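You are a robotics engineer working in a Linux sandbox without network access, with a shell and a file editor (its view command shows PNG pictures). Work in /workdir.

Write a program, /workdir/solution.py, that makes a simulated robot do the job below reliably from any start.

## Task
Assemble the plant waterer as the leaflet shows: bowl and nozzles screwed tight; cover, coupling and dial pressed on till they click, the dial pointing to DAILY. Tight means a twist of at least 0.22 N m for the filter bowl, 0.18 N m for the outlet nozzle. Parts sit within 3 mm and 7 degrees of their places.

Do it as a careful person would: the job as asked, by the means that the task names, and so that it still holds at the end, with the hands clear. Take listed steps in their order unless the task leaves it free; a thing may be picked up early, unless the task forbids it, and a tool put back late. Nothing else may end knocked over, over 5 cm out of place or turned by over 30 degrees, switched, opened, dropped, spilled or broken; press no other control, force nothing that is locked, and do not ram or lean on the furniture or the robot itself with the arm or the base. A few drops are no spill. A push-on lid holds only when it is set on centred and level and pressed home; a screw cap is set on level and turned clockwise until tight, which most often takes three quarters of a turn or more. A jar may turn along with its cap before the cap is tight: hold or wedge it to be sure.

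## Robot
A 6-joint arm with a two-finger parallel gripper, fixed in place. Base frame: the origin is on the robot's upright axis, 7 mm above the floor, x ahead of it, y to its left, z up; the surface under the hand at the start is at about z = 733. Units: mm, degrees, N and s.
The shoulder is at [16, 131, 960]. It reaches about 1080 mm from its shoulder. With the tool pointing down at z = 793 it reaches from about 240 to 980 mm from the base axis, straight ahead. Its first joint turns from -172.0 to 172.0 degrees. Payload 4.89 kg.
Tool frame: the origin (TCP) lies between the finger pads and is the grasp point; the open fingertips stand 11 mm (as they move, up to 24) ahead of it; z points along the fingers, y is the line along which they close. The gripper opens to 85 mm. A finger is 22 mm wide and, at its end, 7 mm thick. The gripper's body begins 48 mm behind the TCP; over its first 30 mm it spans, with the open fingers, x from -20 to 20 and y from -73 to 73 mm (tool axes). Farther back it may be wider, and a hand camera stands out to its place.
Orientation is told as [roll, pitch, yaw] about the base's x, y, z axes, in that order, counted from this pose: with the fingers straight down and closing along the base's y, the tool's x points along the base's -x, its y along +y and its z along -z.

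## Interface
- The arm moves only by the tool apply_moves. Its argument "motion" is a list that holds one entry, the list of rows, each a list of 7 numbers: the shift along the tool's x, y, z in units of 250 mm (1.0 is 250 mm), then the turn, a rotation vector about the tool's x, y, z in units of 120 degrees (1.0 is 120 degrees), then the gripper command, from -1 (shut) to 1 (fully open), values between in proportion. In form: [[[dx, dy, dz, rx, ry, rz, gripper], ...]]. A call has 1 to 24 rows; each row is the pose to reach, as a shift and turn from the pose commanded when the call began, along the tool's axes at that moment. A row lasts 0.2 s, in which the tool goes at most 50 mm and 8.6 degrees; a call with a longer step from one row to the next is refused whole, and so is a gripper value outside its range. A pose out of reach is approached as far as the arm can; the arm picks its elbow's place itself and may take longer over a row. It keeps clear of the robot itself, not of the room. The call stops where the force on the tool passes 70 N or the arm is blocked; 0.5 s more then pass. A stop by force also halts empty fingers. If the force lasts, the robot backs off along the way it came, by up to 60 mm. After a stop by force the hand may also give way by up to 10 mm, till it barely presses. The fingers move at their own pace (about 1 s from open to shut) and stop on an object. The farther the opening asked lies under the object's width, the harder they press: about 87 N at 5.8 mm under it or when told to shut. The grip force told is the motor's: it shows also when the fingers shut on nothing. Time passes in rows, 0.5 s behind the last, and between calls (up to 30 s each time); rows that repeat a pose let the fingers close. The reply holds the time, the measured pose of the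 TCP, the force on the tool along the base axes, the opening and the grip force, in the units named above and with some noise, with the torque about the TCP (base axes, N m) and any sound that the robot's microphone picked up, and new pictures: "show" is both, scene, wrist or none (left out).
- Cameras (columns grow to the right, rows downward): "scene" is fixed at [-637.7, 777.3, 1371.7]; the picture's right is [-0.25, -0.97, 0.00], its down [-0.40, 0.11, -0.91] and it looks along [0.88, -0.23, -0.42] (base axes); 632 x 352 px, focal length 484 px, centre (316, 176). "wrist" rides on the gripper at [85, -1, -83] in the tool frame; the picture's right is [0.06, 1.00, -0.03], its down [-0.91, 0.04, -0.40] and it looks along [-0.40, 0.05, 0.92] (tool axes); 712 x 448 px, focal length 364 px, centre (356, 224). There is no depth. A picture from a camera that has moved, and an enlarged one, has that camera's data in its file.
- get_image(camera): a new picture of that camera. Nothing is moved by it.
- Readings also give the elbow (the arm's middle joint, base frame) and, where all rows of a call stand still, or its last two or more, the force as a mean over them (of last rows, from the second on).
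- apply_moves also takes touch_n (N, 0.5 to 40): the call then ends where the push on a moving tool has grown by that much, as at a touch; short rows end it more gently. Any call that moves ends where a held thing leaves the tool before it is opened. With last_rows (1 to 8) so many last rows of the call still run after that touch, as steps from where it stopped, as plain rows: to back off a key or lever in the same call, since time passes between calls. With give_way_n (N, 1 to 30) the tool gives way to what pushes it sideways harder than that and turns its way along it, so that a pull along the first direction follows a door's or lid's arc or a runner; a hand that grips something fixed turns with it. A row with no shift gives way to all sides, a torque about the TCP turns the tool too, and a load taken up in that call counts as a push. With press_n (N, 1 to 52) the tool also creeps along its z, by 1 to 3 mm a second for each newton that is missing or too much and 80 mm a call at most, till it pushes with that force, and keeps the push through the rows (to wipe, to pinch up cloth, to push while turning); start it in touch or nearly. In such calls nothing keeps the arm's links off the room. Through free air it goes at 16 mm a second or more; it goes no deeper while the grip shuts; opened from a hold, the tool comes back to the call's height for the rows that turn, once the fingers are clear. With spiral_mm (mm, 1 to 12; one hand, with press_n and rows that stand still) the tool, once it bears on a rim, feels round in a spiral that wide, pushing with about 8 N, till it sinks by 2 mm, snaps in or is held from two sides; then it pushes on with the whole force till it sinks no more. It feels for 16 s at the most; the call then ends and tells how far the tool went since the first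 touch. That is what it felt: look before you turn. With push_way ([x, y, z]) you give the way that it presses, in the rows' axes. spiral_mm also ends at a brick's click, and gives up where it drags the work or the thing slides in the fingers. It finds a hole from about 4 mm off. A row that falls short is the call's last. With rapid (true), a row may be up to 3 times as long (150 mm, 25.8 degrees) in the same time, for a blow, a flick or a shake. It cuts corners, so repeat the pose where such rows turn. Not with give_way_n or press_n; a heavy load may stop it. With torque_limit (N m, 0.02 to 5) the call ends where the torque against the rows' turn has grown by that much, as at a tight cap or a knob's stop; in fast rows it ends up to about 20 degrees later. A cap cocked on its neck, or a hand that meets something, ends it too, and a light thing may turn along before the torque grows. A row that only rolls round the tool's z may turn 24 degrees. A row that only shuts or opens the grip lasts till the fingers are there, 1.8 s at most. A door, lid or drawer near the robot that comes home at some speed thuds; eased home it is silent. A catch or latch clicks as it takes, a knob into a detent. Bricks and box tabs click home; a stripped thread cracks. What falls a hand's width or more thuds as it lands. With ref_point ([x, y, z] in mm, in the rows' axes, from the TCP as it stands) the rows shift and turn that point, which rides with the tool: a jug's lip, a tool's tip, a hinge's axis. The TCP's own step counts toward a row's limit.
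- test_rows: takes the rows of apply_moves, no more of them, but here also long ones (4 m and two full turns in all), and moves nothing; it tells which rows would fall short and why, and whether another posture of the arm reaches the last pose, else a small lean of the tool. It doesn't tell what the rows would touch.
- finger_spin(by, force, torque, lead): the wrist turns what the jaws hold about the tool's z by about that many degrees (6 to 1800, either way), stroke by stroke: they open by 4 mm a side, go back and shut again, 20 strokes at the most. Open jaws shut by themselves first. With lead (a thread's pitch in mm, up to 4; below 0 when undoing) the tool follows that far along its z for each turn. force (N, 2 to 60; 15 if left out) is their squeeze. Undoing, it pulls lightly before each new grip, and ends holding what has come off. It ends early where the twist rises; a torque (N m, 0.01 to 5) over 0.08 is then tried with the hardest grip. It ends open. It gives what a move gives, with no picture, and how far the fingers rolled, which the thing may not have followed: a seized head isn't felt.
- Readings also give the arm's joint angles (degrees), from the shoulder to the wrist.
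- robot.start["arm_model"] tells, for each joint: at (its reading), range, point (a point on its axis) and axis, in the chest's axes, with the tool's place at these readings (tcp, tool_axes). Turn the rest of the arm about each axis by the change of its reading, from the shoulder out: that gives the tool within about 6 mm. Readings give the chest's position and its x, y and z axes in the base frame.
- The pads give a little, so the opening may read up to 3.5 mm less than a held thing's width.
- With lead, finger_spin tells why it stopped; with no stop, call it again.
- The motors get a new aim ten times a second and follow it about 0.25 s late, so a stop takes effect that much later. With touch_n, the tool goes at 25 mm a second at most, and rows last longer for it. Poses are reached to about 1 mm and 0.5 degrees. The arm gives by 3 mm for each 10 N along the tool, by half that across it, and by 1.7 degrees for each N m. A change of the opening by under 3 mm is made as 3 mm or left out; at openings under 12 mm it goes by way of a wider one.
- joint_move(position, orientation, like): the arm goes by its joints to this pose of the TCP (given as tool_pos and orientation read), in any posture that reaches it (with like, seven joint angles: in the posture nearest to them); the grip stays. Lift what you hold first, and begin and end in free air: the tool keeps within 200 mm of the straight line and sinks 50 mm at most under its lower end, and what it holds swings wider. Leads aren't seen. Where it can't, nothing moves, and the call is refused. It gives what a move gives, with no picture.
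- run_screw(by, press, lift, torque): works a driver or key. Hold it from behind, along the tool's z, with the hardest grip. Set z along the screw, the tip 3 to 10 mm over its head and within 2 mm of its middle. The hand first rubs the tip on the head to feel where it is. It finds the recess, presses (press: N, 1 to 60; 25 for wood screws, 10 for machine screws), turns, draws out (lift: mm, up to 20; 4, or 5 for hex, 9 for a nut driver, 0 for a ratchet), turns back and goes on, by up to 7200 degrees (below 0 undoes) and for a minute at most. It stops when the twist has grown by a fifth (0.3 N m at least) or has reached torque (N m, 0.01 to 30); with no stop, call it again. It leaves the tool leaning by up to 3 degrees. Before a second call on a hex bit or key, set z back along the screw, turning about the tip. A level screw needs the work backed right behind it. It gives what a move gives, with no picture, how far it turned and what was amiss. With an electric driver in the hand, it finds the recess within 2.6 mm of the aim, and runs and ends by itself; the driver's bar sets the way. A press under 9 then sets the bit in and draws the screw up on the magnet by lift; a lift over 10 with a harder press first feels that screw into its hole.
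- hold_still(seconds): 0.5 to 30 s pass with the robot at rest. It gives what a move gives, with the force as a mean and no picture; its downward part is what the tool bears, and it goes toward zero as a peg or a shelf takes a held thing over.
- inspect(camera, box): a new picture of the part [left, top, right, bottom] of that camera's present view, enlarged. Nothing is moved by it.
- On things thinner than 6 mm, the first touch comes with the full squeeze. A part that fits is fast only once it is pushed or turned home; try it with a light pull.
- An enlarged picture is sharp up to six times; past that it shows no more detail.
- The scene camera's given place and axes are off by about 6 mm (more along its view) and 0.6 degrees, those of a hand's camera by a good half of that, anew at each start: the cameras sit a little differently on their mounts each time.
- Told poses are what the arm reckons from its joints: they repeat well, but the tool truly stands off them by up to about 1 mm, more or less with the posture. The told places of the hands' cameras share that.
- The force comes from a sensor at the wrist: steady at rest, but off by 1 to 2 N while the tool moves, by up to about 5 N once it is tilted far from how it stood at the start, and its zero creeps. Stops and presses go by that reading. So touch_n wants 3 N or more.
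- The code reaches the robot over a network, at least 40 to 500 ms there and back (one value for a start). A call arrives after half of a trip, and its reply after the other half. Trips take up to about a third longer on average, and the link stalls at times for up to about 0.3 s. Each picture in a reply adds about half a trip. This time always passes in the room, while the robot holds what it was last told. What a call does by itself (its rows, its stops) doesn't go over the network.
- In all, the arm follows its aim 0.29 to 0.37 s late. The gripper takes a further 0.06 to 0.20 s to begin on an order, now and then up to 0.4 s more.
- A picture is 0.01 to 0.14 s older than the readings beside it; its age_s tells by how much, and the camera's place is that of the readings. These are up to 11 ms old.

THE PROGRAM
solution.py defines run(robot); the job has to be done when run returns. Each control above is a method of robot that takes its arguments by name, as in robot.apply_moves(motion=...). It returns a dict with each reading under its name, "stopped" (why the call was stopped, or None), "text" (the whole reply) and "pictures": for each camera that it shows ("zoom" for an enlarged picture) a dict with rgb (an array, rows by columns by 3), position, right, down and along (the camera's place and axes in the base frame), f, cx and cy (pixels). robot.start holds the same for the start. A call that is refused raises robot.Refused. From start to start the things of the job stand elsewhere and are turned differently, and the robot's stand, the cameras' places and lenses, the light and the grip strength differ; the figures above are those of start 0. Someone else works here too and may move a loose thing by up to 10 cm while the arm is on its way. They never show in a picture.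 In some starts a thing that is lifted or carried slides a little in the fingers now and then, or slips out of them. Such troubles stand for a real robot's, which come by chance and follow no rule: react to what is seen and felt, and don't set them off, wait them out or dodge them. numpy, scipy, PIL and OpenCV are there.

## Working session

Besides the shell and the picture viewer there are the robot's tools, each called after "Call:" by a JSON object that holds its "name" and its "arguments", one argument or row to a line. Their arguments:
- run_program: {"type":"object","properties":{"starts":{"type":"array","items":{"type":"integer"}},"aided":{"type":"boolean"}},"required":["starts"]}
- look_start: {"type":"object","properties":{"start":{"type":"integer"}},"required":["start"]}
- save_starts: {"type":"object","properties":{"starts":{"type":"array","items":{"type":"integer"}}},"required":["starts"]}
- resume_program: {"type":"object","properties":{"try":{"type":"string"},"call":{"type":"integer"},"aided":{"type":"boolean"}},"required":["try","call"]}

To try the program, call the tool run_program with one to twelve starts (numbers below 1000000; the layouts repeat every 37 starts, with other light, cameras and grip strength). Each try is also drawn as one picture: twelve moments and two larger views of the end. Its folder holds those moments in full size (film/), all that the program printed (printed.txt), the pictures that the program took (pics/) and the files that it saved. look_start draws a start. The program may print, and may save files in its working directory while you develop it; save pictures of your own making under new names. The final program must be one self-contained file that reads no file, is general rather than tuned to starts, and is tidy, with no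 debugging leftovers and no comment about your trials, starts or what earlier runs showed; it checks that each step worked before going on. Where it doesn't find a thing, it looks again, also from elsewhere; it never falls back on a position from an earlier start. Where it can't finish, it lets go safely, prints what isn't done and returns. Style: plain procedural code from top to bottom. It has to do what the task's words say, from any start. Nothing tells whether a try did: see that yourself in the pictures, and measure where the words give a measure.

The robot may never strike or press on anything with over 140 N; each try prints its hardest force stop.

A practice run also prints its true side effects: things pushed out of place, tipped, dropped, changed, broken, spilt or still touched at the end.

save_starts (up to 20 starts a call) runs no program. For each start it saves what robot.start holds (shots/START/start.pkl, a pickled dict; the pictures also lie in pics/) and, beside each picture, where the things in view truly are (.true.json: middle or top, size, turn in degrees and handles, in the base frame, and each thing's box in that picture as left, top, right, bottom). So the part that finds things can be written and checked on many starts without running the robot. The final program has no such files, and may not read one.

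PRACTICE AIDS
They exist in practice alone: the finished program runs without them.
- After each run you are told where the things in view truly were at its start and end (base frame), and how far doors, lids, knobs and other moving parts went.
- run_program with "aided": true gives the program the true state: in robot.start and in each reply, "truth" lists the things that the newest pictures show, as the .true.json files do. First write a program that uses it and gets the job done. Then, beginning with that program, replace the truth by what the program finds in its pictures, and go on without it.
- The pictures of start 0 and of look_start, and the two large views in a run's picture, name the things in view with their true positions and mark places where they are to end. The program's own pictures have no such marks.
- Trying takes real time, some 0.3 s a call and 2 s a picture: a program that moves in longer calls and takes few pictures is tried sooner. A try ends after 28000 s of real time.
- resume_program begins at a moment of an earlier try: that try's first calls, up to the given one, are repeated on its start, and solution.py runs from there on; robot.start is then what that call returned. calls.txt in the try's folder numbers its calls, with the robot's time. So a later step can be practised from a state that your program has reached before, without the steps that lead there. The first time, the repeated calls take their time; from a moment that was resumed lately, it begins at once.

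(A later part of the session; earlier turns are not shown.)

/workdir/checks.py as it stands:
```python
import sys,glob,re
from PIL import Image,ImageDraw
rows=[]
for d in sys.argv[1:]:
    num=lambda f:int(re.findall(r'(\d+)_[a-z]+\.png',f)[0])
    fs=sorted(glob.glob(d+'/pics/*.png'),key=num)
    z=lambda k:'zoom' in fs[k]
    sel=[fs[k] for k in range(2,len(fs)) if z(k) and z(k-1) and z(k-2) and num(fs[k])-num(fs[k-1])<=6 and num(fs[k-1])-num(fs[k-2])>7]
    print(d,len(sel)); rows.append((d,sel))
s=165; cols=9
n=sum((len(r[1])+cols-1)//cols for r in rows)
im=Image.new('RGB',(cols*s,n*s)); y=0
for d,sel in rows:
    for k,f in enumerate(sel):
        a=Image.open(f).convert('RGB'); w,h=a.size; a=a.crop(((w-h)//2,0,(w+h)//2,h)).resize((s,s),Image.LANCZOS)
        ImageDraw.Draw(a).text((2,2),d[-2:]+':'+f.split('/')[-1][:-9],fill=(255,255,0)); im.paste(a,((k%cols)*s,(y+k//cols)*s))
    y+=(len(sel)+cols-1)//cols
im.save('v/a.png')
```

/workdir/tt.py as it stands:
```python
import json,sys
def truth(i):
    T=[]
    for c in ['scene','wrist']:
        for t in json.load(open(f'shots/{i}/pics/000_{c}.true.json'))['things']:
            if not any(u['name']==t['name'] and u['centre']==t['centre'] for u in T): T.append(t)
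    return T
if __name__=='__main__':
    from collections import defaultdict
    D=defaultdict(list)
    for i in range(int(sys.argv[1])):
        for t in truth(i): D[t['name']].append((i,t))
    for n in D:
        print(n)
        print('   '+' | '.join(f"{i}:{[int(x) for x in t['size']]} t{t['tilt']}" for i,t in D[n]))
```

View /workdir/v/c1.png

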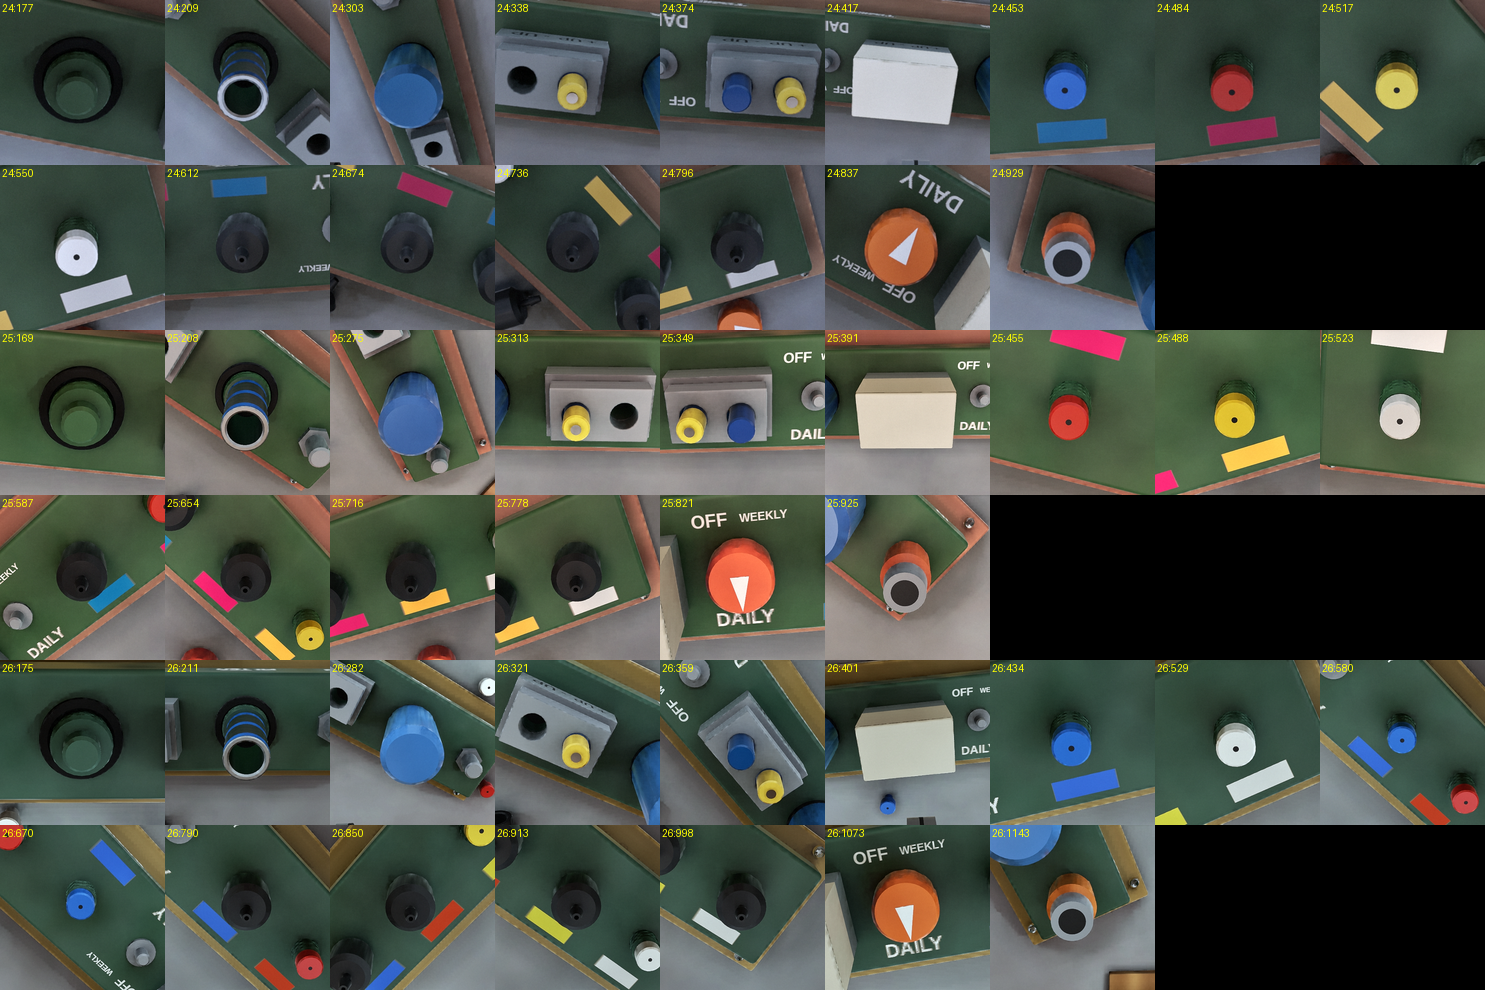

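View /workdir/v/c2.png

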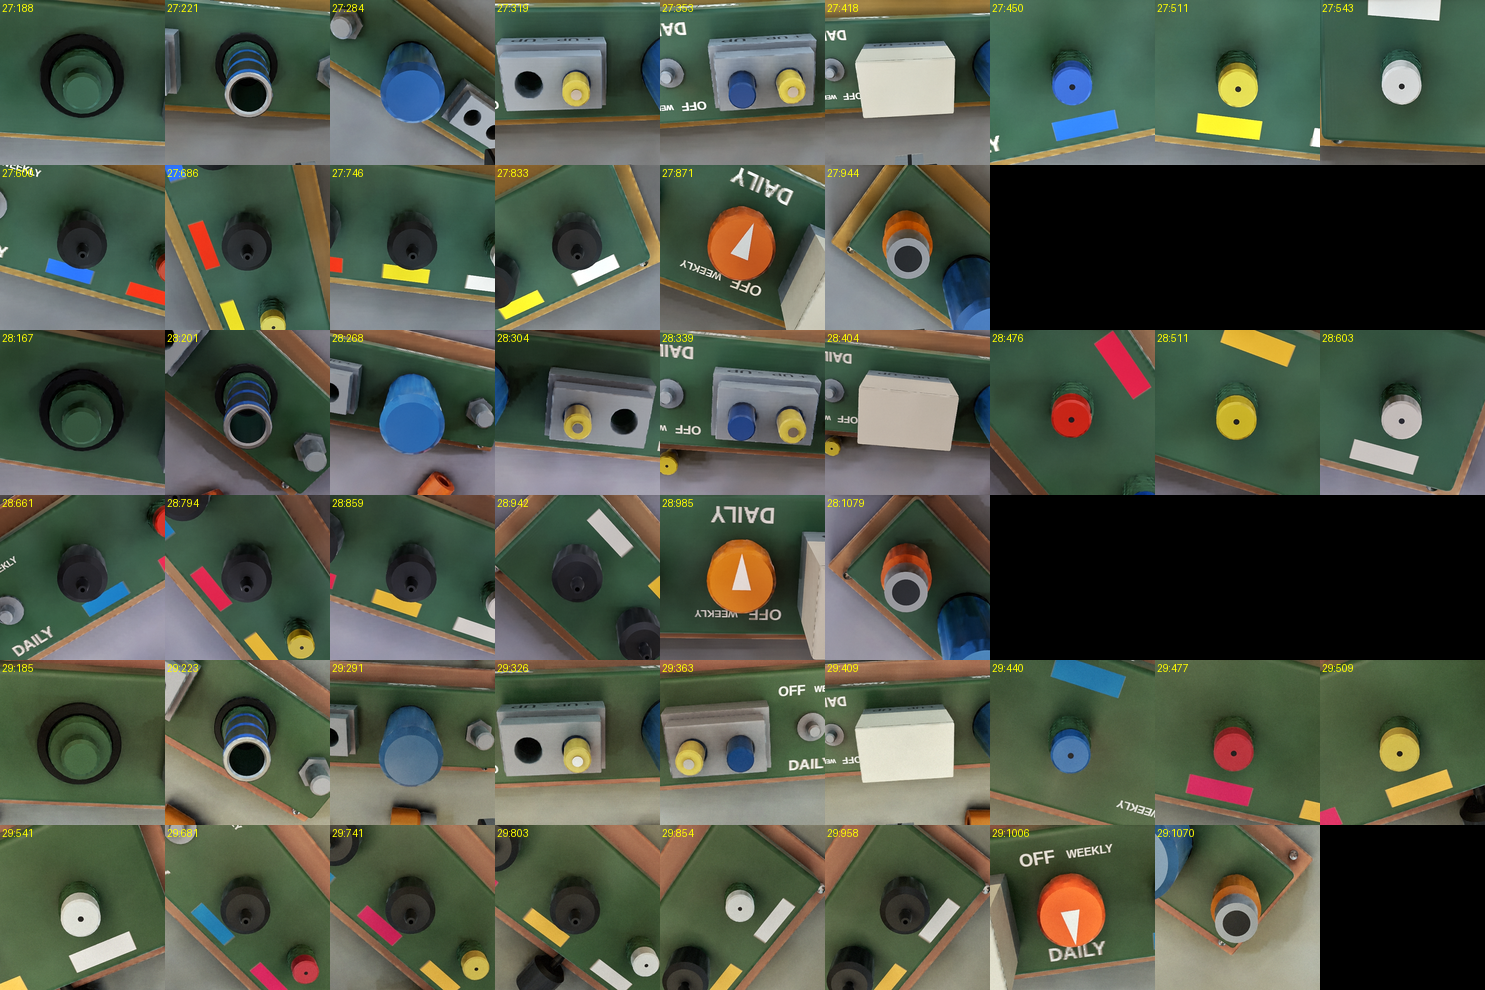

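Call:
{"name": "run_program", "arguments": {
  "starts": [30,31,32,33,34,35]
}}

```text
start 30: the program ran to its end; ended at 3129 s after 1185 calls; force stops 0; side effects: none; picture: runs/034_start30/film.png
truly, at the start (base frame, mm): filter seal middle [334.0, 713.0, 766.0], turned 123.0 degrees; filter screen middle [779.0, 486.0, 769.0], turned 142.0 degrees; timer battery middle [193.0, 454.0, 770.0], turned 137.0 degrees; timer battery middle [259.0, 783.0, 776.0], turned 6.0 degrees; blue dripper middle [126.0, 578.0, 755.0], turned 80.0 degrees; red dripper middle [263.0, 836.0, 755.0], turned -43.0 degrees; yellow dripper middle [377.0, 848.0, 755.0], turned -147.0 degrees; white dripper middle [312.0, 452.0, 755.0], turned 127.0 degrees; filter bowl middle [978.0, 349.0, 765.0], turned 87.0 degrees; battery cover middle [776.0, 333.0, 763.0], turned -67.0 degrees; timer dial middle [494.0, 333.0, 754.0], turned -35.0 degrees; hose coupling middle [387.0, 484.0, 760.0], turned 106.0 degrees; outlet nozzle middle [799.0, 261.0, 758.0], turned -107.0 degrees; outlet nozzle middle [606.0, 479.0, 758.0], turned -98.0 degrees; outlet nozzle middle [543.0, 117.0, 758.0], turned -59.0 degrees; outlet nozzle middle [868.0, 215.0, 758.0], turned -8.0 degrees
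truly, at the end (base frame, mm): filter seal middle [400.0, 573.0, 785.0], turned 24.0 degrees; filter bowl middle [400.0, 572.0, 821.0], turned 118.0 degrees; battery cover middle [454.0, 521.0, 818.0], turned 137.0 degrees; timer dial middle [495.0, 482.0, 793.0], turned -44.0 degrees; hose coupling middle [356.0, 613.0, 812.0], turned -137.0 degrees; outlet nozzle middle [608.0, 377.0, 805.0], turned 112.0 degrees; outlet nozzle middle [645.0, 341.0, 805.0], turned -163.0 degrees; outlet nozzle middle [533.0, 447.0, 805.0], turned -157.0 degrees; outlet nozzle middle [570.0, 412.0, 805.0], turned -169.0 degrees; parts block middle [283.0, 719.0, 758.0], turned -39.0 degrees; leaflet middle [638.0, 801.0, 881.0], turned -47.0 degrees
Setback: the waterer's body could not be measured
Setback: the waterer's body could not be measured
Setback: the waterer's body could not be measured
Setback: the waterer's body could not be measured
Setback: the arm was stopped on its way: stopped in row 8: the held thing left the tool; the commanded pose is now the measured one
Setback: the arm was stopped on its way: stopped in row 24: the held thing left the tool; the commanded pose is now the measured one
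The waterer is assembled.

start 31: the program ran to its end; ended at 2995 s after 1163 calls; force stops 0; side effects: none; picture: runs/034_start31/film.png
truly, at the start (base frame, mm): filter seal middle [282.0, 653.0, 765.0], turned 138.0 degrees; filter screen middle [607.0, 481.0, 768.0], turned -2.0 degrees; timer battery middle [223.0, 482.0, 769.0], turned 169.0 degrees; timer battery middle [210.0, 720.0, 774.0], turned -1.0 degrees; blue dripper middle [494.0, 507.0, 755.0], turned -24.0 degrees; red dripper middle [458.0, 561.0, 755.0], turned -85.0 degrees; yellow dripper middle [398.0, 771.0, 755.0], turned -44.0 degrees; white dripper middle [343.0, 572.0, 755.0], turned 99.0 degrees; filter bowl middle [679.0, 375.0, 765.0], turned 152.0 degrees; battery cover middle [846.0, 146.0, 762.0], turned -50.0 degrees; timer dial middle [468.0, 610.0, 753.0], turned -42.0 degrees; hose coupling middle [463.0, 220.0, 759.0], turned 161.0 degrees; outlet nozzle middle [602.0, 406.0, 757.0], turned -43.0 degrees; outlet nozzle middle [577.0, 535.0, 757.0], turned -60.0 degrees; outlet nozzle middle [668.0, 169.0, 757.0], turned -59.0 degrees; outlet nozzle middle [961.0, 209.0, 757.0], turned -80.0 degrees
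truly, at the end (base frame, mm): filter seal middle [410.0, 497.0, 783.0], turned -61.0 degrees; filter bowl middle [410.0, 497.0, 818.0], turned -179.0 degrees; battery cover middle [460.0, 446.0, 816.0], turned 135.0 degrees; timer dial middle [499.0, 407.0, 791.0], turned -45.0 degrees; hose coupling middle [370.0, 537.0, 809.0], turned -144.0 degrees; outlet nozzle middle [638.0, 267.0, 802.0], turned 132.0 degrees; outlet nozzle middle [534.0, 372.0, 802.0], turned 66.0 degrees; outlet nozzle middle [603.0, 302.0, 802.0], turned 121.0 degrees; outlet nozzle middle [569.0, 337.0, 802.0], turned 109.0 degrees; parts block middle [228.0, 653.0, 757.0], turned -39.0 degrees; leaflet middle [729.0, 693.0, 870.0], turned -53.0 degrees
Setback: the seal did not come along
Setback: the fingers can't get at the seal
Setback: the fingers can't get at the seal
The waterer is assembled.

start 32: the program ran to its end; ended at 2409 s after 818 calls; force stops 0; side effects: none; picture: runs/034_start32/film.png
truly, at the start (base frame, mm): filter seal middle [380.0, 753.0, 754.0], turned -39.0 degrees; filter screen middle [899.0, 319.0, 757.0], turned 90.0 degrees; timer battery middle [495.0, 731.0, 758.0], turned 97.0 degrees; timer battery middle [301.0, 824.0, 764.0], turned -39.0 degrees; blue dripper middle [518.0, 578.0, 743.0], turned 94.0 degrees; red dripper middle [602.0, 552.0, 743.0], turned -150.0 degrees; yellow dripper middle [494.0, 657.0, 743.0], turned 40.0 degrees; white dripper middle [478.0, 556.0, 743.0], turned -105.0 degrees; filter bowl middle [955.0, 218.0, 754.0], turned 59.0 degrees; battery cover middle [453.0, 157.0, 751.0], turned 101.0 degrees; timer dial middle [800.0, 186.0, 742.0], turned 94.0 degrees; hose coupling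 middle [193.0, 646.0, 748.0], turned -136.0 degrees; outlet nozzle middle [796.0, 446.0, 746.0], turned -154.0 degrees; outlet nozzle middle [643.0, 416.0, 747.0], turned 33.0 degrees; outlet nozzle middle [657.0, 537.0, 746.0], turned -48.0 degrees; outlet nozzle middle [913.0, 386.0, 746.0], turned -159.0 degrees
truly, at the end (base frame, mm): filter seal middle [437.0, 515.0, 773.0], turned -126.0 degrees; filter bowl middle [437.0, 514.0, 809.0], turned -43.0 degrees; battery cover middle [492.0, 464.0, 807.0], turned -42.0 degrees; timer dial middle [535.0, 426.0, 781.0], turned -43.0 degrees; hose coupling middle [393.0, 554.0, 800.0], turned -151.0 degrees; outlet nozzle middle [612.0, 356.0, 793.0], turned 15.0 degrees; outlet nozzle middle [689.0, 287.0, 793.0], turned -155.0 degrees; outlet nozzle middle [574.0, 391.0, 793.0], turned 32.0 degrees; outlet nozzle middle [650.0, 321.0, 793.0], turned -162.0 degrees; parts block middle [325.0, 760.0, 746.0], turned -39.0 degrees
The waterer is assembled.

start 33: the program ran to its end; ended at 2374 s after 850 calls; force stops 0; side effects: none; picture: runs/034_start33/film.png
truly, at the start (base frame, mm): filter seal middle [211.0, 716.0, 767.0], turned 80.0 degrees; filter screen middle [802.0, 272.0, 770.0], turned 153.0 degrees; timer battery middle [487.0, 653.0, 770.0], turned 123.0 degrees; timer battery middle [168.0, 816.0, 776.0], turned 123.0 degrees; blue dripper middle [86.0, 487.0, 756.0], turned 10.0 degrees; red dripper middle [193.0, 573.0, 756.0], turned 9.0 degrees; yellow dripper middle [536.0, 484.0, 756.0], turned 157.0 degrees; white dripper middle [36.0, 605.0, 756.0], turned 154.0 degrees; filter bowl middle [706.0, 522.0, 766.0], turned -16.0 degrees; battery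 cover middle [696.0, 451.0, 764.0], turned 74.0 degrees; timer dial middle [453.0, 331.0, 754.0], turned 59.0 degrees; hose coupling middle [430.0, 604.0, 760.0], turned -25.0 degrees; outlet nozzle middle [545.0, 671.0, 758.0], turned 85.0 degrees; outlet nozzle middle [543.0, 232.0, 758.0], turned -48.0 degrees; outlet nozzle middle [783.0, 329.0, 758.0], turned -142.0 degrees; outlet nozzle middle [505.0, 185.0, 758.0], turned -162.0 degrees
truly, at the end (base frame, mm): filter seal middle [322.0, 568.0, 785.0], turned 14.0 degrees; filter bowl middle [322.0, 568.0, 821.0], turned 125.0 degrees; battery cover middle [378.0, 520.0, 819.0], turned -40.0 degrees; timer dial middle [422.0, 483.0, 794.0], turned -41.0 degrees; hose coupling middle [276.0, 606.0, 813.0], turned -173.0 degrees; outlet nozzle middle [501.0, 417.0, 805.0], turned 0.0 degrees; outlet nozzle middle [580.0, 351.0, 805.0], turned 35.0 degrees; outlet nozzle middle [462.0, 450.0, 805.0], turned 18.0 degrees; outlet nozzle middle [541.0, 384.0, 805.0], turned 38.0 degrees; parts block middle [160.0, 748.0, 758.0], turned -67.0 degrees
The waterer is assembled.

start 34: the program ran to its end; ended at 2342 s after 846 calls; force stops 0; side effects: none; picture: runs/034_start34/film.png
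truly, at the start (base frame, mm): filter seal middle [293.0, 552.0, 758.0], turned 115.0 degrees; filter screen middle [844.0, 330.0, 761.0], turned -53.0 degrees; timer battery middle [586.0, 525.0, 762.0], turned -61.0 degrees; timer battery middle [255.0, 645.0, 767.0], turned -33.0 degrees; blue dripper middle [282.0, 338.0, 748.0], turned 38.0 degrees; red dripper middle [484.0, 571.0, 748.0], turned 18.0 degrees; yellow dripper middle [579.0, 588.0, 748.0], turned -123.0 degrees; white dripper middle [346.0, 636.0, 748.0], turned -134.0 degrees; filter bowl middle [729.0, 129.0, 758.0], turned 175.0 degrees; battery cover middle [719.0, 429.0, 755.0], turned -45.0 degrees; timer dial middle [809.0, 196.0, 746.0], turned 60.0 degrees; hose coupling middle [895.0, 189.0, 752.0], turned 53.0 degrees; outlet nozzle middle [432.0, 215.0, 750.0], turned -92.0 degrees; outlet nozzle middle [544.0, 249.0, 750.0], turned -19.0 degrees; outlet nozzle middle [562.0, 139.0, 750.0], turned -116.0 degrees; outlet nozzle middle [357.0, 730.0, 750.0], turned 35.0 degrees
truly, at the end (base frame, mm): filter seal middle [452.0, 465.0, 776.0], turned 47.0 degrees; filter bowl middle [452.0, 464.0, 810.0], turned 40.0 degrees; battery cover middle [502.0, 415.0, 808.0], turned 136.0 degrees; timer dial middle [541.0, 378.0, 784.0], turned -44.0 degrees; hose coupling middle [412.0, 503.0, 802.0], turned -114.0 degrees; outlet nozzle middle [611.0, 310.0, 795.0], turned -168.0 degrees; outlet nozzle middle [681.0, 242.0, 795.0], turned -78.0 degrees; outlet nozzle middle [646.0, 276.0, 795.0], turned -64.0 degrees; outlet nozzle middle [576.0, 344.0, 795.0], turned -74.0 degrees; parts block middle [249.0, 580.0, 750.0], turned -66.0 degrees; leaflet middle [818.0, 576.0, 867.0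], turned -45.0 degrees; glazed planter middle [512.0, 910.0, 802.0], turned -88.0 degrees
The waterer is assembled.

start 35: the program ran to its end; ended at 3120 s after 1098 calls; force stops 0; side effects: none; picture: runs/034_start35/film.png
truly, at the start (base frame, mm): filter seal middle [307.0, 833.0, 768.0], turned -24.0 degrees; filter screen middle [594.0, 621.0, 772.0], turned 86.0 degrees; timer battery middle [572.0, 778.0, 772.0], turned -98.0 degrees; timer battery middle [211.0, 880.0, 778.0], turned 28.0 degrees; blue dripper middle [406.0, 517.0, 757.0], turned -177.0 degrees; red dripper middle [274.0, 820.0, 763.0], turned -6.0 degrees; yellow dripper middle [243.0, 603.0, 757.0], turned -63.0 degrees; white dripper middle [446.0, 705.0, 757.0], turned -47.0 degrees; filter bowl middle [727.0, 194.0, 768.0], turned -45.0 degrees; battery cover middle [830.0, 454.0, 765.0], turned 102.0 degrees; timer dial middle [697.0, 339.0, 756.0], turned -74.0 degrees; hose coupling middle [316.0, 612.0, 762.0], turned 117.0 degrees; outlet nozzle middle [558.0, 642.0, 760.0], turned 57.0 degrees; outlet nozzle middle [779.0, 491.0, 760.0], turned 63.0 degrees; outlet nozzle middle [649.0, 535.0, 760.0], turned 145.0 degrees; outlet nozzle middle [464.0, 381.0, 760.0], turned -67.0 degrees
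truly, at the end (base frame, mm): filter seal middle [404.0, 663.0, 787.0], turned -131.0 degrees; filter bowl middle [404.0, 663.0, 824.0], turned 162.0 degrees; battery cover middle [460.0, 613.0, 822.0], turned -42.0 degrees; timer dial middle [503.0, 574.0, 796.0], turned -42.0 degrees; hose coupling middle [359.0, 703.0, 815.0], turned -146.0 degrees; outlet nozzle middle [619.0, 470.0, 808.0], turned 147.0 degrees; outlet nozzle middle [580.0, 505.0, 808.0], turned -110.0 degrees; outlet nozzle middle [658.0, 435.0, 808.0], turned -137.0 degrees; outlet nozzle middle [542.0, 539.0, 808.0], turned 73.0 degrees; parts block middle [252.0, 824.0, 760.0], turned -24.0 degrees
Setback: the battery is not where it was
Setback: the white dripper is not where it was
Setback: the white dripper is not where it was
The waterer is assembled.
```

```bash
cd /workdir; sed -i 's/num(fs\[k-2\])>7/num(fs[k-2])>5/' checks.py; python checks.py runs/034_start30 runs/034_start31 runs/034_start32; cp v/a.png v/c1.png; python checks.py runs/034_start33 runs/034_start34 runs/034_start35; cp v/a.png v/c2.png; cat src/d_body.py
```

```text
runs/034_start30 18
runs/034_start31 17
runs/034_start32 16
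runs/034_start33 16
runs/034_start34 16
runs/034_start35 16


# ---------------------------------------------------------------- the waterer's body and the camera's mount

def rectangle(xs, ys, z, count):
    points = [(xs[0], ys[0], z), (xs[1], ys[0], z), (xs[1], ys[1], z), (xs[0], ys[1], z)]
    return np.vstack([line(points[k], points[k - 1], count) for k in range(4)])


@cache
def body_edges(rough):
    """The holes and stud tops of the body; for a rough fit also its outline, battery box and colour marks."""
    rounds = [(x, 52.2, 5.5) for x in OUTLETS] + [(x, 70, 7.5) for x in BATTERY_HOLES]
    rounds += [(DIAL_X, 40, 9.05), (DIAL_X, 50.2, 3), (FILTER_X, 61.2, 7.5), (INLET_X, 65.2, 6)]
    edges = [circle(np.array([x, 0, z]), radius, 24) for x, z, radius in rounds]
    if rough:
        edges += [rectangle((-27.5, 27.5), (-15, 15), 70, 8), rectangle(BODY_X, (-35, 35), 37, 24)]
        edges += [rectangle((x - 14.5, x + 14.5), (-30, -21), 38, 4) for x in OUTLETS]
    return np.vstack(edges)


def pad_edges(width):
    """The edges of the light strips on the finger pads that face the camera."""
    near, far = tip_length(width) - 8, tip_length(width) - 37.7
    edges = []
    for side in (-1, 1):
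        inner, outer = side * (width / 2 + 1.57), side * (width / 2 + 6.68)
        edges += [line((11, y, near), (11, y, far), 40) for y in (inner, outer)]
        edges += [line((11, inner, far), (11, outer, far), 30)]
    return np.vstack(edges)


def moved_edges(edges, origin, axes, scale=1.0):
    return np.hstack([origin + scale * edges[:, :3] @ axes.T, edges[:, 3:] @ axes.T])


def body_outline(numbers, view, rough=False):
    """numbers: the body's origin, heading and scale, then the error of the camera's mount."""
    if hasattr(view, "pads"):
        edges, distance = view.pads, 115
    else:
        edges = moved_edges(body_edges(rough), numbers[:3], turn(UP, numbers[3]), numbers[4])
        distance = (numbers[2] + 55 - view.told_eye[2]) / view.told_axes[2, 2]
    pixels, normals = edge_pixels(view, edges, numbers[5:])
    return pixels, normals, np.ones(len(pixels), bool), view.focal / distance


def rough_body_outline(numbers, view):
    return body_outline(numbers, view, rough=True)


def green_bar(view):
    """The middle, heading and length of the longest green bar in a view."""
    image = cv2.GaussianBlur(view.image, (0, 0), 1) + 8
    rows, columns = np.indices(image.shape[:2])
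    spots = on_level(view, np.stack([columns, rows], axis=-1), ROUGH_TABLE_Z + 38)
    away = np.linalg.norm(spots[..., :2] - arm.pos[:2], axis=-1)
    red, green, blue = np.moveaxis(np.log(image / np.median(image[away < max(250, away.min() + 50)], axis=0)), 2, 0)
    mask = (green - (red + blue) / 2 > 0.08) & (green - red > 0.1) & (green > -1.1) & (away < 650)
    _, labels, stats, _ = cv2.connectedComponentsWithStats(mask.astype(np.uint8))
    best = (None, 0.0, 0.0)
    for label in np.flatnonzero(stats[1:, 4] > 300) + 1:
        middle, (a, b), angle = cv2.minAreaRect(spots[labels == label][:, :2].astype(np.float32))
        if max(a, b) > max(best[2], 1.8 * min(a, b)) and 45 < min(a, b) < 125:
            best = (at_height(middle, ROUGH_TABLE_Z + 38), angle + 90 * (a < b), max(a, b))
    return best


def look_from_above(point, ray):
    """A view from as high as the arm gets, for use while the table's things are not known."""
    for distance in (430, 400, 370, 340):
        pos, rot = viewpoint(point, ray, distance)
        if joints_for(pos, rot) is not None:
            break
    move(within_reach(pos, rot, arm.pos), rot)
    return take_view()


def find_body():
    """The body's origin, heading and scale, roughly, and the view that shows it."""
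    under = at_height(arm.pos, ROUGH_TABLE_Z + 38)
    hints = sorted((green_bar(make_view(p)) for p in arm.robot.start["pictures"].values()), key=lambda bar: -bar[2])
    places = [bar[0] for bar in hints if bar[2]] + [under] + [turn(UP, a) @ under for a in (-25, 25, -50, 50)]
    for place in places:
        for _ in range(3):
            view = look_from_above(place, slanted(heading(place), 12))
            place, yaw, length = green_bar(view)
            if place is None:
                break
            if not 380 < length < 520:
                continue
            fits = []
            for way in (yaw, yaw + 180):
                scale = length / (BODY_X[1] - BODY_X[0])
                origin = place - scale * (np.mean(BODY_X) * level(way) + 37 * UP)
                fits.append(fit_edges(rough_body_outline, [*origin, way, scale, *[0] * 6],
                                      [8, 8, 10, 2, 0.03, *[0.003] * 6], [view], (8, 6, 4, 2)))
            numbers, share = max(fits, key=lambda fit: fit[1])
            if share > 0.65:
                return numbers, view
    raise Setback("the waterer's body is not to be seen")


def measure_body():
    """Measures the body and the error of the camera's mount together, from all round."""
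    numbers, first = find_body()
    doubt = np.array([8, 8, 10, 2, 0.03, 3, 3, 5, 0.3, 0.3, 0.3])
    along, middle = numbers[3], numbers[:3] + 40 * UP + 65 * level(numbers[3])
    facing = min((along + 90, along - 90), key=lambda yaw: abs(wrapped(yaw - heading(middle))))
    wide = [first, look_from_above(middle, slanted(facing + 50, 25))]
    numbers, _ = fit_edges(rough_body_outline, numbers, doubt * ([1] * 5 + [0.01] * 6), wide, (6, 4, 2))
    pads = []
    for opening in (14, 41):
        set_opening(opening)
        pads.append(take_view(arm.pos + 5 * arm.rot[:, 2], 45 + opening / 2))
        pads[-1].pads = moved_edges(pad_edges(arm.width), arm.pos, arm.rot)
    set_opening(85)
    close, upright = [], []
    for x, yaw, lean in ((15, 0, 15), (15, 0, 0), (15, 0, -25), (15, 55, 0), (15, 120, 0), (15, 75, -25),
                         (15, -55, 0), (15, -120, 0), (15, -75, -25), (-95, -70, 0), (-95, 70, 0),
                         (188, 40, 0), (188, -40, 0)):
        point = numbers[:3] + numbers[4] * (x * level(numbers[3]) + 52 * UP)
        pos, rot = viewpoint(point, slanted(facing + yaw, 18.3 - lean), 215, facing + yaw)
        if joints_for(pos, rot) is None:
            continue
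        move(pos, rot)
        close.append(take_view(point, 115))
        upright += close[-1:] * (lean == 0)
        numbers, _ = fit_edges(rough_body_outline, numbers, doubt, wide + close, (6, 3, 1.5))
    numbers, _ = fit_edges(body_outline, numbers, doubt, close + pads, (1.2, 0.8, 0.5))
    numbers, share = fit_edges(body_outline, numbers, doubt * ([1] * 5 + [0.001] * 6), upright, (0.6, 0.5))
    if share < 0.6:
        raise Setback("the waterer's body could not be measured")
    arm.eye_error = numbers[5:]
    hand_shape.cache_clear()
    place_body(numbers[:3], numbers[3], numbers[4])


def place_body(origin, yaw, scale):
    axes = turn(UP, yaw)
    world.origin, world.axes, world.scale, world.table = origin, axes, scale, origin[2]
    world.body = [
        block(origin, axes, (-170, 310), (-50, 50), (0, 12), scale, "wood"),
        block(origin, axes, BODY_X, (-35, 35), (12, 38), scale, "green"),
        block(origin, axes, (-31, 31), (-19, 19), (38, 56), scale),
        block(origin, axes, (-27.5, 27.5), (-15.5, 15.5), (56, 70), scale, "green"),
        post(origin, axes, INLET_X, 12, (38, 43), scale), post(origin, axes, INLET_X, 7.5, (43, 65), scale),
        post(origin, axes, FILTER_X, 15.5, (38, 50), scale), post(origin, axes, FILTER_X, 9, (50, 61), scale),
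        post(origin, axes, DIAL_X, 9, (38, 40), scale), post(origin, axes, DIAL_X, 4, (40, 50), scale),
        *(post(origin, axes, x, 8.5, (38, 52), scale) for x in OUTLETS)]


def on_body(x, y, z):
    return world.origin + world.scale * world.axes @ [x, y, z]
```

View /workdir/v/c1.png

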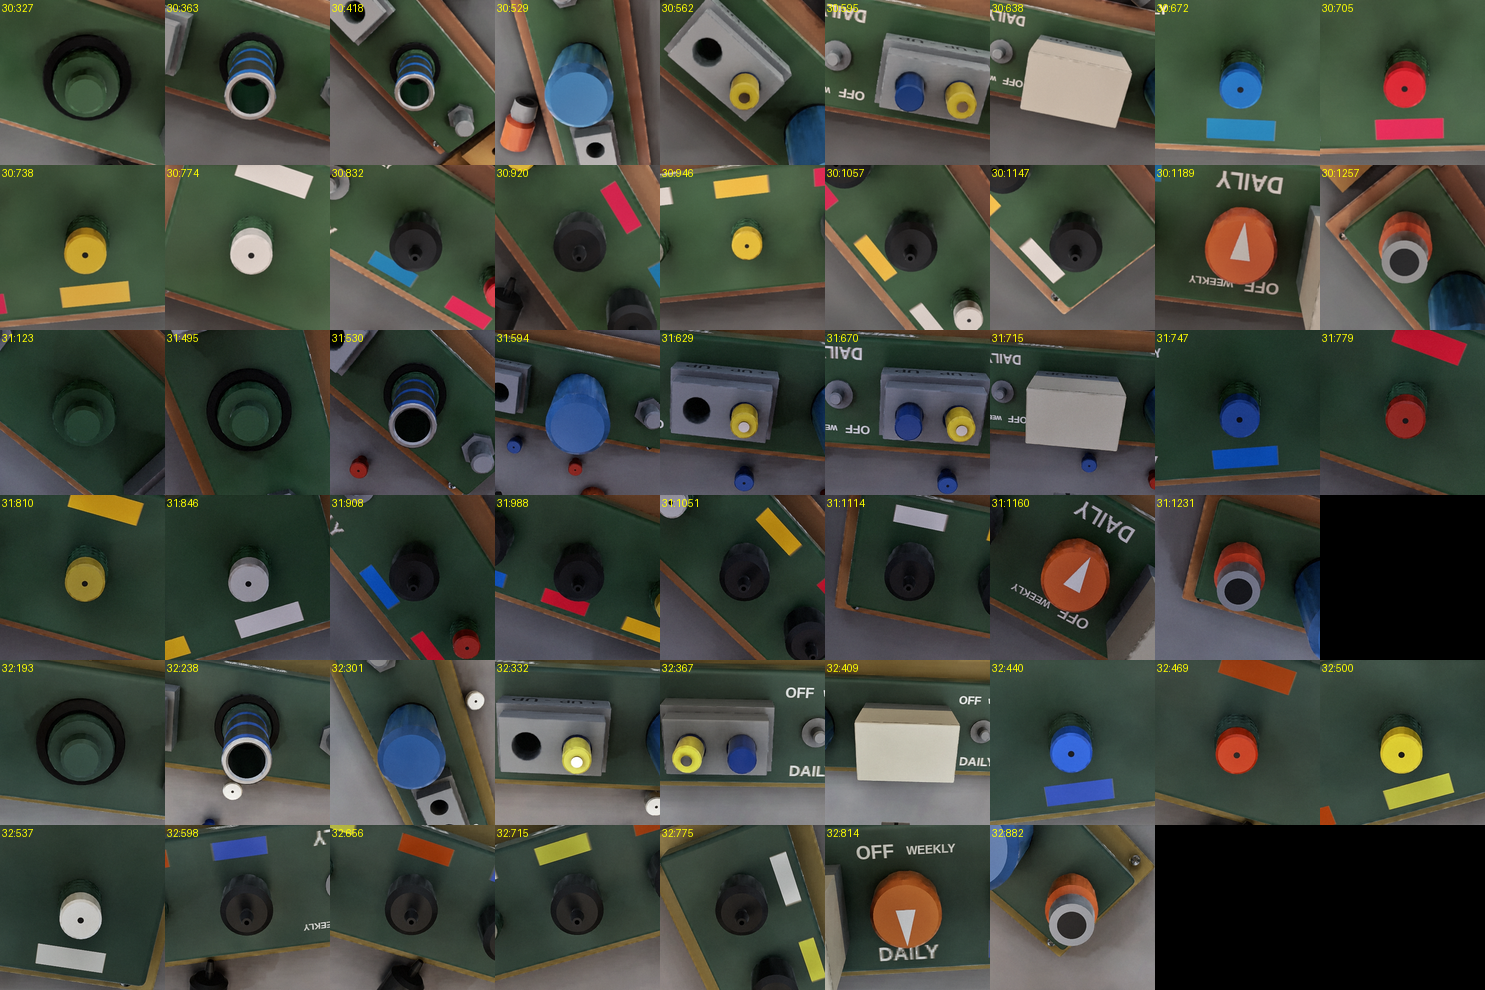

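View /workdir/v/c2.png

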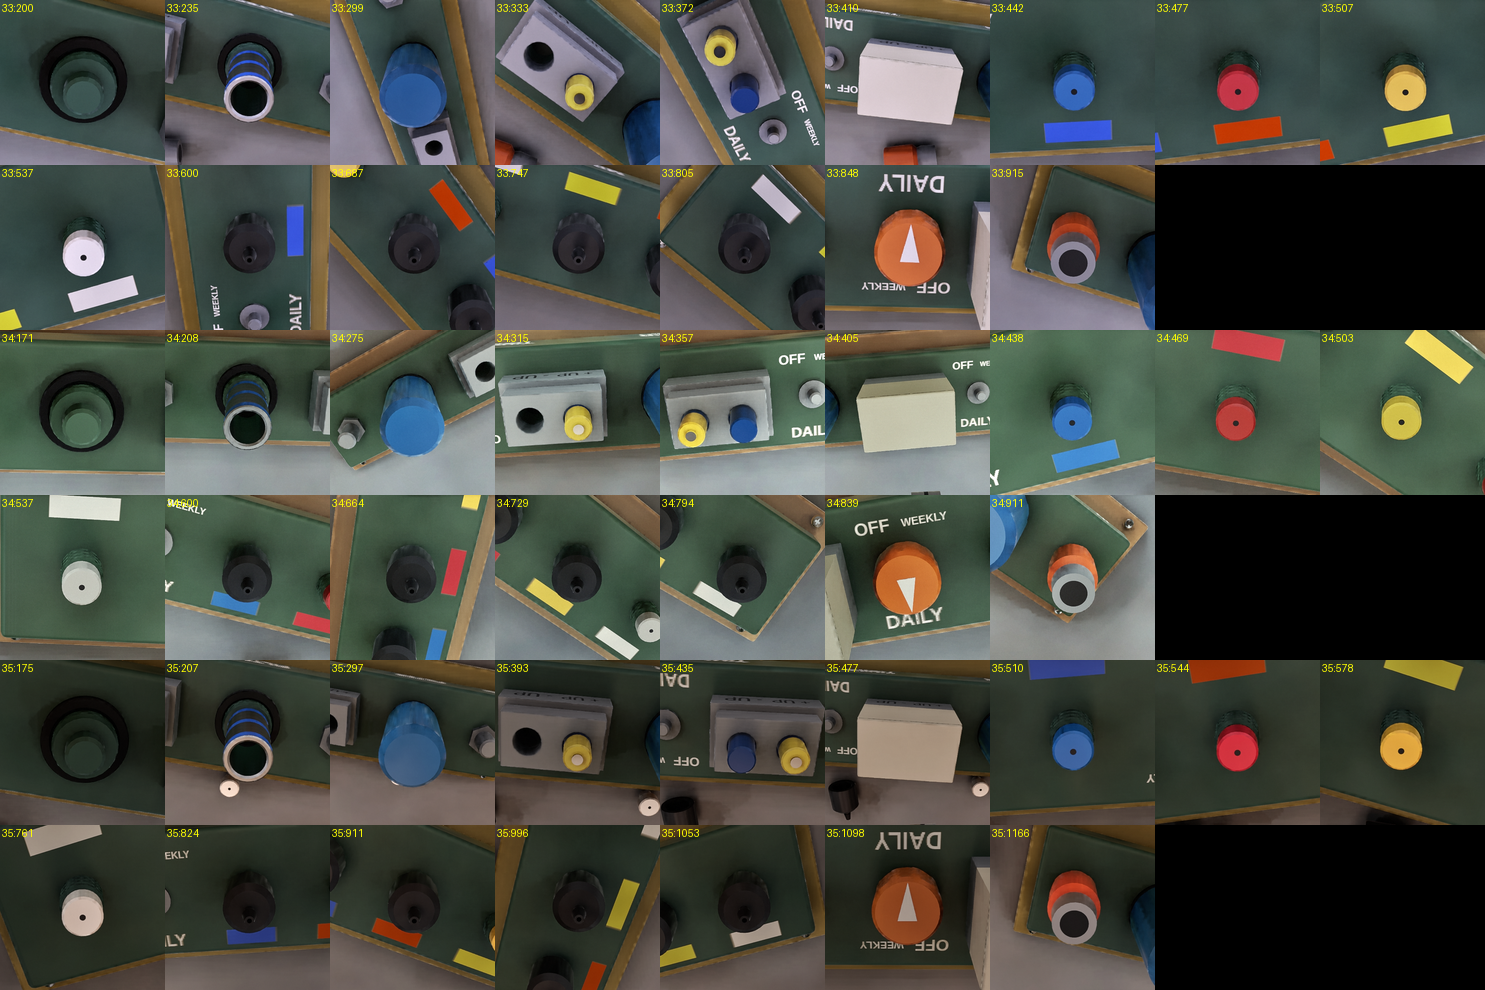

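```bash
cd /workdir && cat dev.py; cat src/b_cam.py; ls runs/034_start30/pics | sort -n | grep png | head -100 | tr '\n' ' '; cat runs/034_start30/pics/$(ls runs/034_start30/pics | sort -n | grep zoom.json | head -1)
```

```text
import pickle,glob,sys,time,json,re
import numpy as np
np.set_printoptions(precision=2,suppress=True,linewidth=170)
for f in sorted(glob.glob('/workdir/src/[a-w]_*.py')): exec(compile(open(f).read(),f,'exec'))
def boot(i): set_up_arm(SimpleNamespace(start=pickle.load(open(f'/workdir/shots/{i}/start.pkl','rb'))))
def V(f):
    p=pickle.load(open(f,'rb')); arm.width=p.get('width') or 0; arm.pos=p['tool_p']; arm.rot=p['tool_R']; v=make_view(p); v.tool=(p['tool_p'],p['tool_R']); v.name=f.split('/')[-1][:-4]; return v
def draw(v,px=None,col=(0,255,255),im=None):
    if im is None: im=np.ascontiguousarray(v.image[:,:,::-1].astype(np.uint8))
    if px is not None:
        for p in px:
            if np.all(np.abs(p)<5000): cv2.circle(im,tuple(int(x) for x in np.round(p*16)),16,col,-1,cv2.LINE_AA,4)
    return im
def grid(ims,cols,out='/workdir/v/a.png',sc=1):
    ims=[cv2.resize(i,None,fx=sc,fy=sc,interpolation=cv2.INTER_AREA) for i in ims]
    H=max(i.shape[0] for i in ims);W=max(i.shape[1] for i in ims)
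    M=np.zeros((H*((len(ims)+cols-1)//cols),W*cols,3),np.uint8)
    for k,i in enumerate(ims): M[k//cols*H:k//cols*H+i.shape[0],k%cols*W:k%cols*W+i.shape[1]]=i
    cv2.imwrite(out,M)
from tt import truth
def load_world(f):
    p=pickle.load(open(f,'rb')); vars(world).clear(); vars(world).update(p['world']); arm.eye_error=p['eye_error']; hand_shape.cache_clear(); return p
def survey_views(i):
    boot(i); fs=sorted(glob.glob(f'/workdir/runs/007_start{i}/v*.pkl'))[-6:]
    load_world(fs[-1]); place_body(world.origin,heading(world.axes[:,0]),world.scale); return [V(f) for f in fs]
def to_body(p): return world.axes.T@(np.array(p)-world.origin)
NAMES={'filter seal':'seal','filter screen':'screen','filter bowl':'bowl','timer battery':'battery','battery cover':'cover','outlet nozzle':'nozzle'}
def short(n):
    for k in KINDS:
        if k in n and not (k=='battery' and 'cover' in n): return k
def axes_for(z,yaw=0): return swing(UP,z)@turn(UP,yaw)
def true_parts(T):
    out=[]
    for t in T:
        n=short(t['name'])
        if not n: continue
        c=np.array(t['centre'],float); h=KINDS[n].height*world.scale/2
        zs=[UP] if t['tilt']<20 else [-UP] if t['tilt']>160 else [level(t['yaw']),-level(t['yaw'])]
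        out.append([make_part(n,c-h*z,axes_for(z,t['yaw'])) for z in zs])
    return out
def show_part(v,p,im=None,col=(0,255,255)):
    eye=camera(v)[0]; e,s=part_edges(p.name,p.axes.T@(eye-p.pos)/world.scale)
    return draw(v,project(v,moved_edges(e,p.pos,p.axes,world.scale)[s,:3]),col,im)
def crop(v,im,p,r=45,size=260):
    c=project(v,p.centre); z=v.focal/((p.centre-camera(v)[0])@v.told_axes[:,2]); k=size/(2*r*z)
    return cv2.warpAffine(im,np.array([[k,0,size/2-k*c[0]],[0,k,size/2-k*c[1]]]),(size,size),flags=cv2.INTER_AREA)
def log(*a): print(*a)
def at_view(run,i,n):
    boot(i); p=load_world(f'runs/{run}_start{i}/v{n:03}.pkl'); arm.pos,arm.rot,arm.width=p['tool_p'],p['tool_R'],p['width']; grasps_of.cache_clear()
    world.loose=[make_part(q.name,q.pos,q.axes) for q in world.loose]; return p
def plan_map(k=.35):
    im=np.full((int(900*k),int(1260*k),3),255,np.uint8)
    for s in world.scenery+world.body+solids_of(world.loose+world.fitted):
        c=(corners(s)-world.origin)@world.axes; h=c[:,2].max()
        cv2.fillConvexPoly(im,cv2.convexHull(np.int32((c[:,:2]*(1,-1)+(560,510))*k)),(0,0,200) if h<100 else (int(max(60,230-h/3)),)*3)
    return im


# ---------------------------------------------------------------- pictures

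def make_view(picture):
    return SimpleNamespace(
        image=np.asarray(picture["rgb"], np.float32), focal=float(picture["f"]),
        centre=np.array([picture["cx"], picture["cy"]]) - 0.5, told_eye=np.array(picture["position"], float),
        told_axes=np.column_stack([picture["right"], picture["down"], picture["along"]]),
        fingers=finger_blocks(arm.pos, arm.rot, arm.width))


def camera(view, error=None):
    """The place and axes of a view's camera, with the measured error of its mount taken out."""
    error = arm.eye_error if error is None else error
    return view.told_eye + view.told_axes @ error[:3], view.told_axes @ turn_by(error[3:])


def project(view, points, error=None):
    eye, axes = camera(view, error)
    local = (np.asarray(points) - eye) @ axes
    return view.centre + view.focal * local[..., :2] / np.maximum(local[..., 2:], 5.0)


def on_level(view, pixels, z):
    """Where the rays through these pixels meet the level plane at height z."""
    eye, axes = camera(view)
    rays = (np.asarray(pixels) - view.centre) / view.focal @ axes[:, :2].T + axes[:, 2]
    return eye + rays * (z - eye[2]) / np.minimum(rays[..., 2:], -1e-3)


def sample(image, pixels):
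    pixels = np.asarray(pixels, np.float32)
    return cv2.remap(image, pixels[..., 0], pixels[..., 1], cv2.INTER_LINEAR, borderMode=cv2.BORDER_REPLICATE)


def in_picture(view, pixels, margin=2):
    return np.all((pixels >= margin) & (pixels < np.array(view.image.shape[1::-1]) - margin), axis=-1)


def circle(centre, radius, count=32, axes=np.eye(3)):
    """Points on a circle, each with the circle's direction there."""
    angles = np.linspace(0, 2 * np.pi, count, endpoint=False)[:, None]
    out = np.cos(angles) * axes[:, 0] + np.sin(angles) * axes[:, 1]
    return np.hstack([centre + radius * out, np.cross(axes[:, 2], out)])


def line(a, b, count=12):
    a, b = np.asarray(a, float), np.asarray(b, float)
    shares = np.linspace(0.08, 0.92, count)[:, None]
    return np.hstack([a + shares * (b - a), np.tile(unit(b - a), (count, 1))])


def edge_pixels(view, edges, error=None):
    pixels = project(view, edges[:, :3], error)
    along = unit(project(view, edges[:, :3] + 0.1 * edges[:, 3:], error) - pixels)
    return pixels, along[:, ::-1] * [1, -1]


def nearest_edges(view, pixels, normals, reach):
    """How far along each normal the plainest edge lies, in pixels, and how plain it is."""
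    if not hasattr(view, "tones"):
        view.tones = cv2.GaussianBlur(np.log(view.image + 25), (0, 0), 0.9)
    steps = np.arange(-int(reach) - 2, int(reach) + 3)
    spots = pixels[:, None] + steps[:, None] * normals[:, None]
    along = normals[:, None, ::-1] * [1.5, -1.5]
    profile = sum(sample(view.tones, spots + k * along) for k in (-1, 0, 1)) / 3
    slope = np.linalg.norm(profile[:, 2:] - profile[:, :-2], axis=2)
    peak = (slope[:, 1:-1] >= slope[:, :-2]) & (slope[:, 1:-1] > slope[:, 2:])
    best = np.argmax(slope[:, 1:-1] * peak * np.exp(-0.7 * (steps[2:-2] / reach) ** 2), axis=1)
    rows = np.arange(len(pixels))
    before, middle, after = (slope[rows, best + k] for k in range(3))
    shift = 0.5 * (before - after) / np.minimum(before - 2 * middle + after, -1e-6)
    return steps[2:-2][best] + np.clip(shift, -0.5, 0.5), middle * peak[rows, best]


def fit_edges(outline, guess, doubt, views, reaches):
    """Adjusts the numbers in guess until outline(numbers, view) lies on the edges in the views.

    outline gives pixels, normals, which of them are in sight and the pixels per mm. doubt tells how far
    each number may be off. Returns the numbers and the share of the outline that lies on an edge.
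    """
    guess, doubt = np.array(guess, float), np.array(doubt, float)
    numbers = guess.copy()
    for reach in reaches:
        slopes, gaps, weights, slack = [], [], [], []
        for view in views:
            pixels, normals, seen, zoom = outline(numbers, view)
            seen = seen & in_picture(view, pixels)
            if not seen.any():
                continue
            gap, plainness = nearest_edges(view, pixels[seen], normals[seen], max(2.0, reach * zoom))
            moved = [np.sum((outline(numbers + nudge, view)[0] - pixels) * normals, axis=1)[seen]
                     for nudge in np.diag(0.01 * doubt)]
            slopes.append(np.transpose(moved) / (0.01 * zoom))
            gaps.append(gap / zoom)
            weights.append(np.clip((plainness - 0.02) / 0.1, 0, 1))
            slack.append(np.full(len(gap), max(0.2, 0.8 / zoom)))
        if not gaps:
            return numbers, 0.0
        slopes, gaps, weights, slack = (np.concatenate(x) for x in (slopes, gaps, weights, slack))
        step = np.zeros(len(numbers))
        for spread in (1.0, 0.6, 0.4, 0.3, 0.25):
            left = gaps - slopes @ step
            trust = weights / (1 + (left / np.maximum(slack, spread * reach)) ** 2) ** 2 / (3 * slack) ** 2
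            step = np.linalg.solve(slopes.T @ (slopes * trust[:, None]) + np.eye(len(step)),
                                   slopes.T @ (trust * gaps) - (numbers - guess) / doubt)
        numbers = numbers + step * doubt
    return numbers, float(np.mean((np.abs(gaps - slopes @ step) < 2 * slack) & (weights > 0.2)))
000_scene.png 000_wrist.png 002_wrist.png 005_wrist.png 007_zoom.png 010_zoom.png 014_zoom.png 016_zoom.png 018_zoom.png 021_zoom.png 024_zoom.png 026_zoom.png 029_zoom.png 031_zoom.png 034_zoom.png 036_zoom.png 039_zoom.png 041_zoom.png 044_zoom.png 046_wrist.png 049_wrist.png 051_zoom.png 054_zoom.png 058_zoom.png 060_zoom.png 062_zoom.png 065_zoom.png 068_zoom.png 070_zoom.png 073_zoom.png 075_zoom.png 078_zoom.png 080_zoom.png 083_zoom.png 085_zoom.png 088_zoom.png 090_wrist.png 092_wrist.png 095_zoom.png 097_zoom.png 101_zoom.png 103_zoom.png 105_zoom.png 108_zoom.png 110_zoom.png 112_zoom.png 115_zoom.png 117_zoom.png 119_zoom.png 122_zoom.png 124_zoom.png 127_zoom.png 129_zoom.png 131_wrist.png 134_wrist.png 136_zoom.png 138_zoom.png 142_zoom.png 144_zoom.png 146_zoom.png 148_zoom.png 151_zoom.png 153_zoom.png 155_zoom.png 158_zoom.png 160_zoom.png 162_zoom.png 164_zoom.png 167_zoom.png 169_zoom.png 171_wrist.png 174_wrist.png 176_zoom.png 178_zoom.png 181_zoom.png 183_zoom.png 186_zoom.png 188_zoom.png 190_zoom.png 192_zoom.png 195_zoom.png 197_zoom.png 199_zoom.png 201_zoom.png 204_zoom.png 206_zoom.png 208_zoom.png 214_wrist.png 217_wrist.png 219_wrist.png 221_wrist.png 224_wrist.png 228_wrist.png 230_wrist.png 232_wrist.png 234_wrist.png 236_wrist.png 239_wrist.png 241_wrist.png 244_wrist.png {"position": [511.7, 305.2, 1161.9], "right": [-0.8314, 0.4907, 0.2607], "down": [0.5556, 0.7416, 0.376], "along": [-0.0088, 0.4575, -0.8892], "f": 872.6,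 "cx": 384.1, "cy": -100.1, "age_s": 0.042}
```

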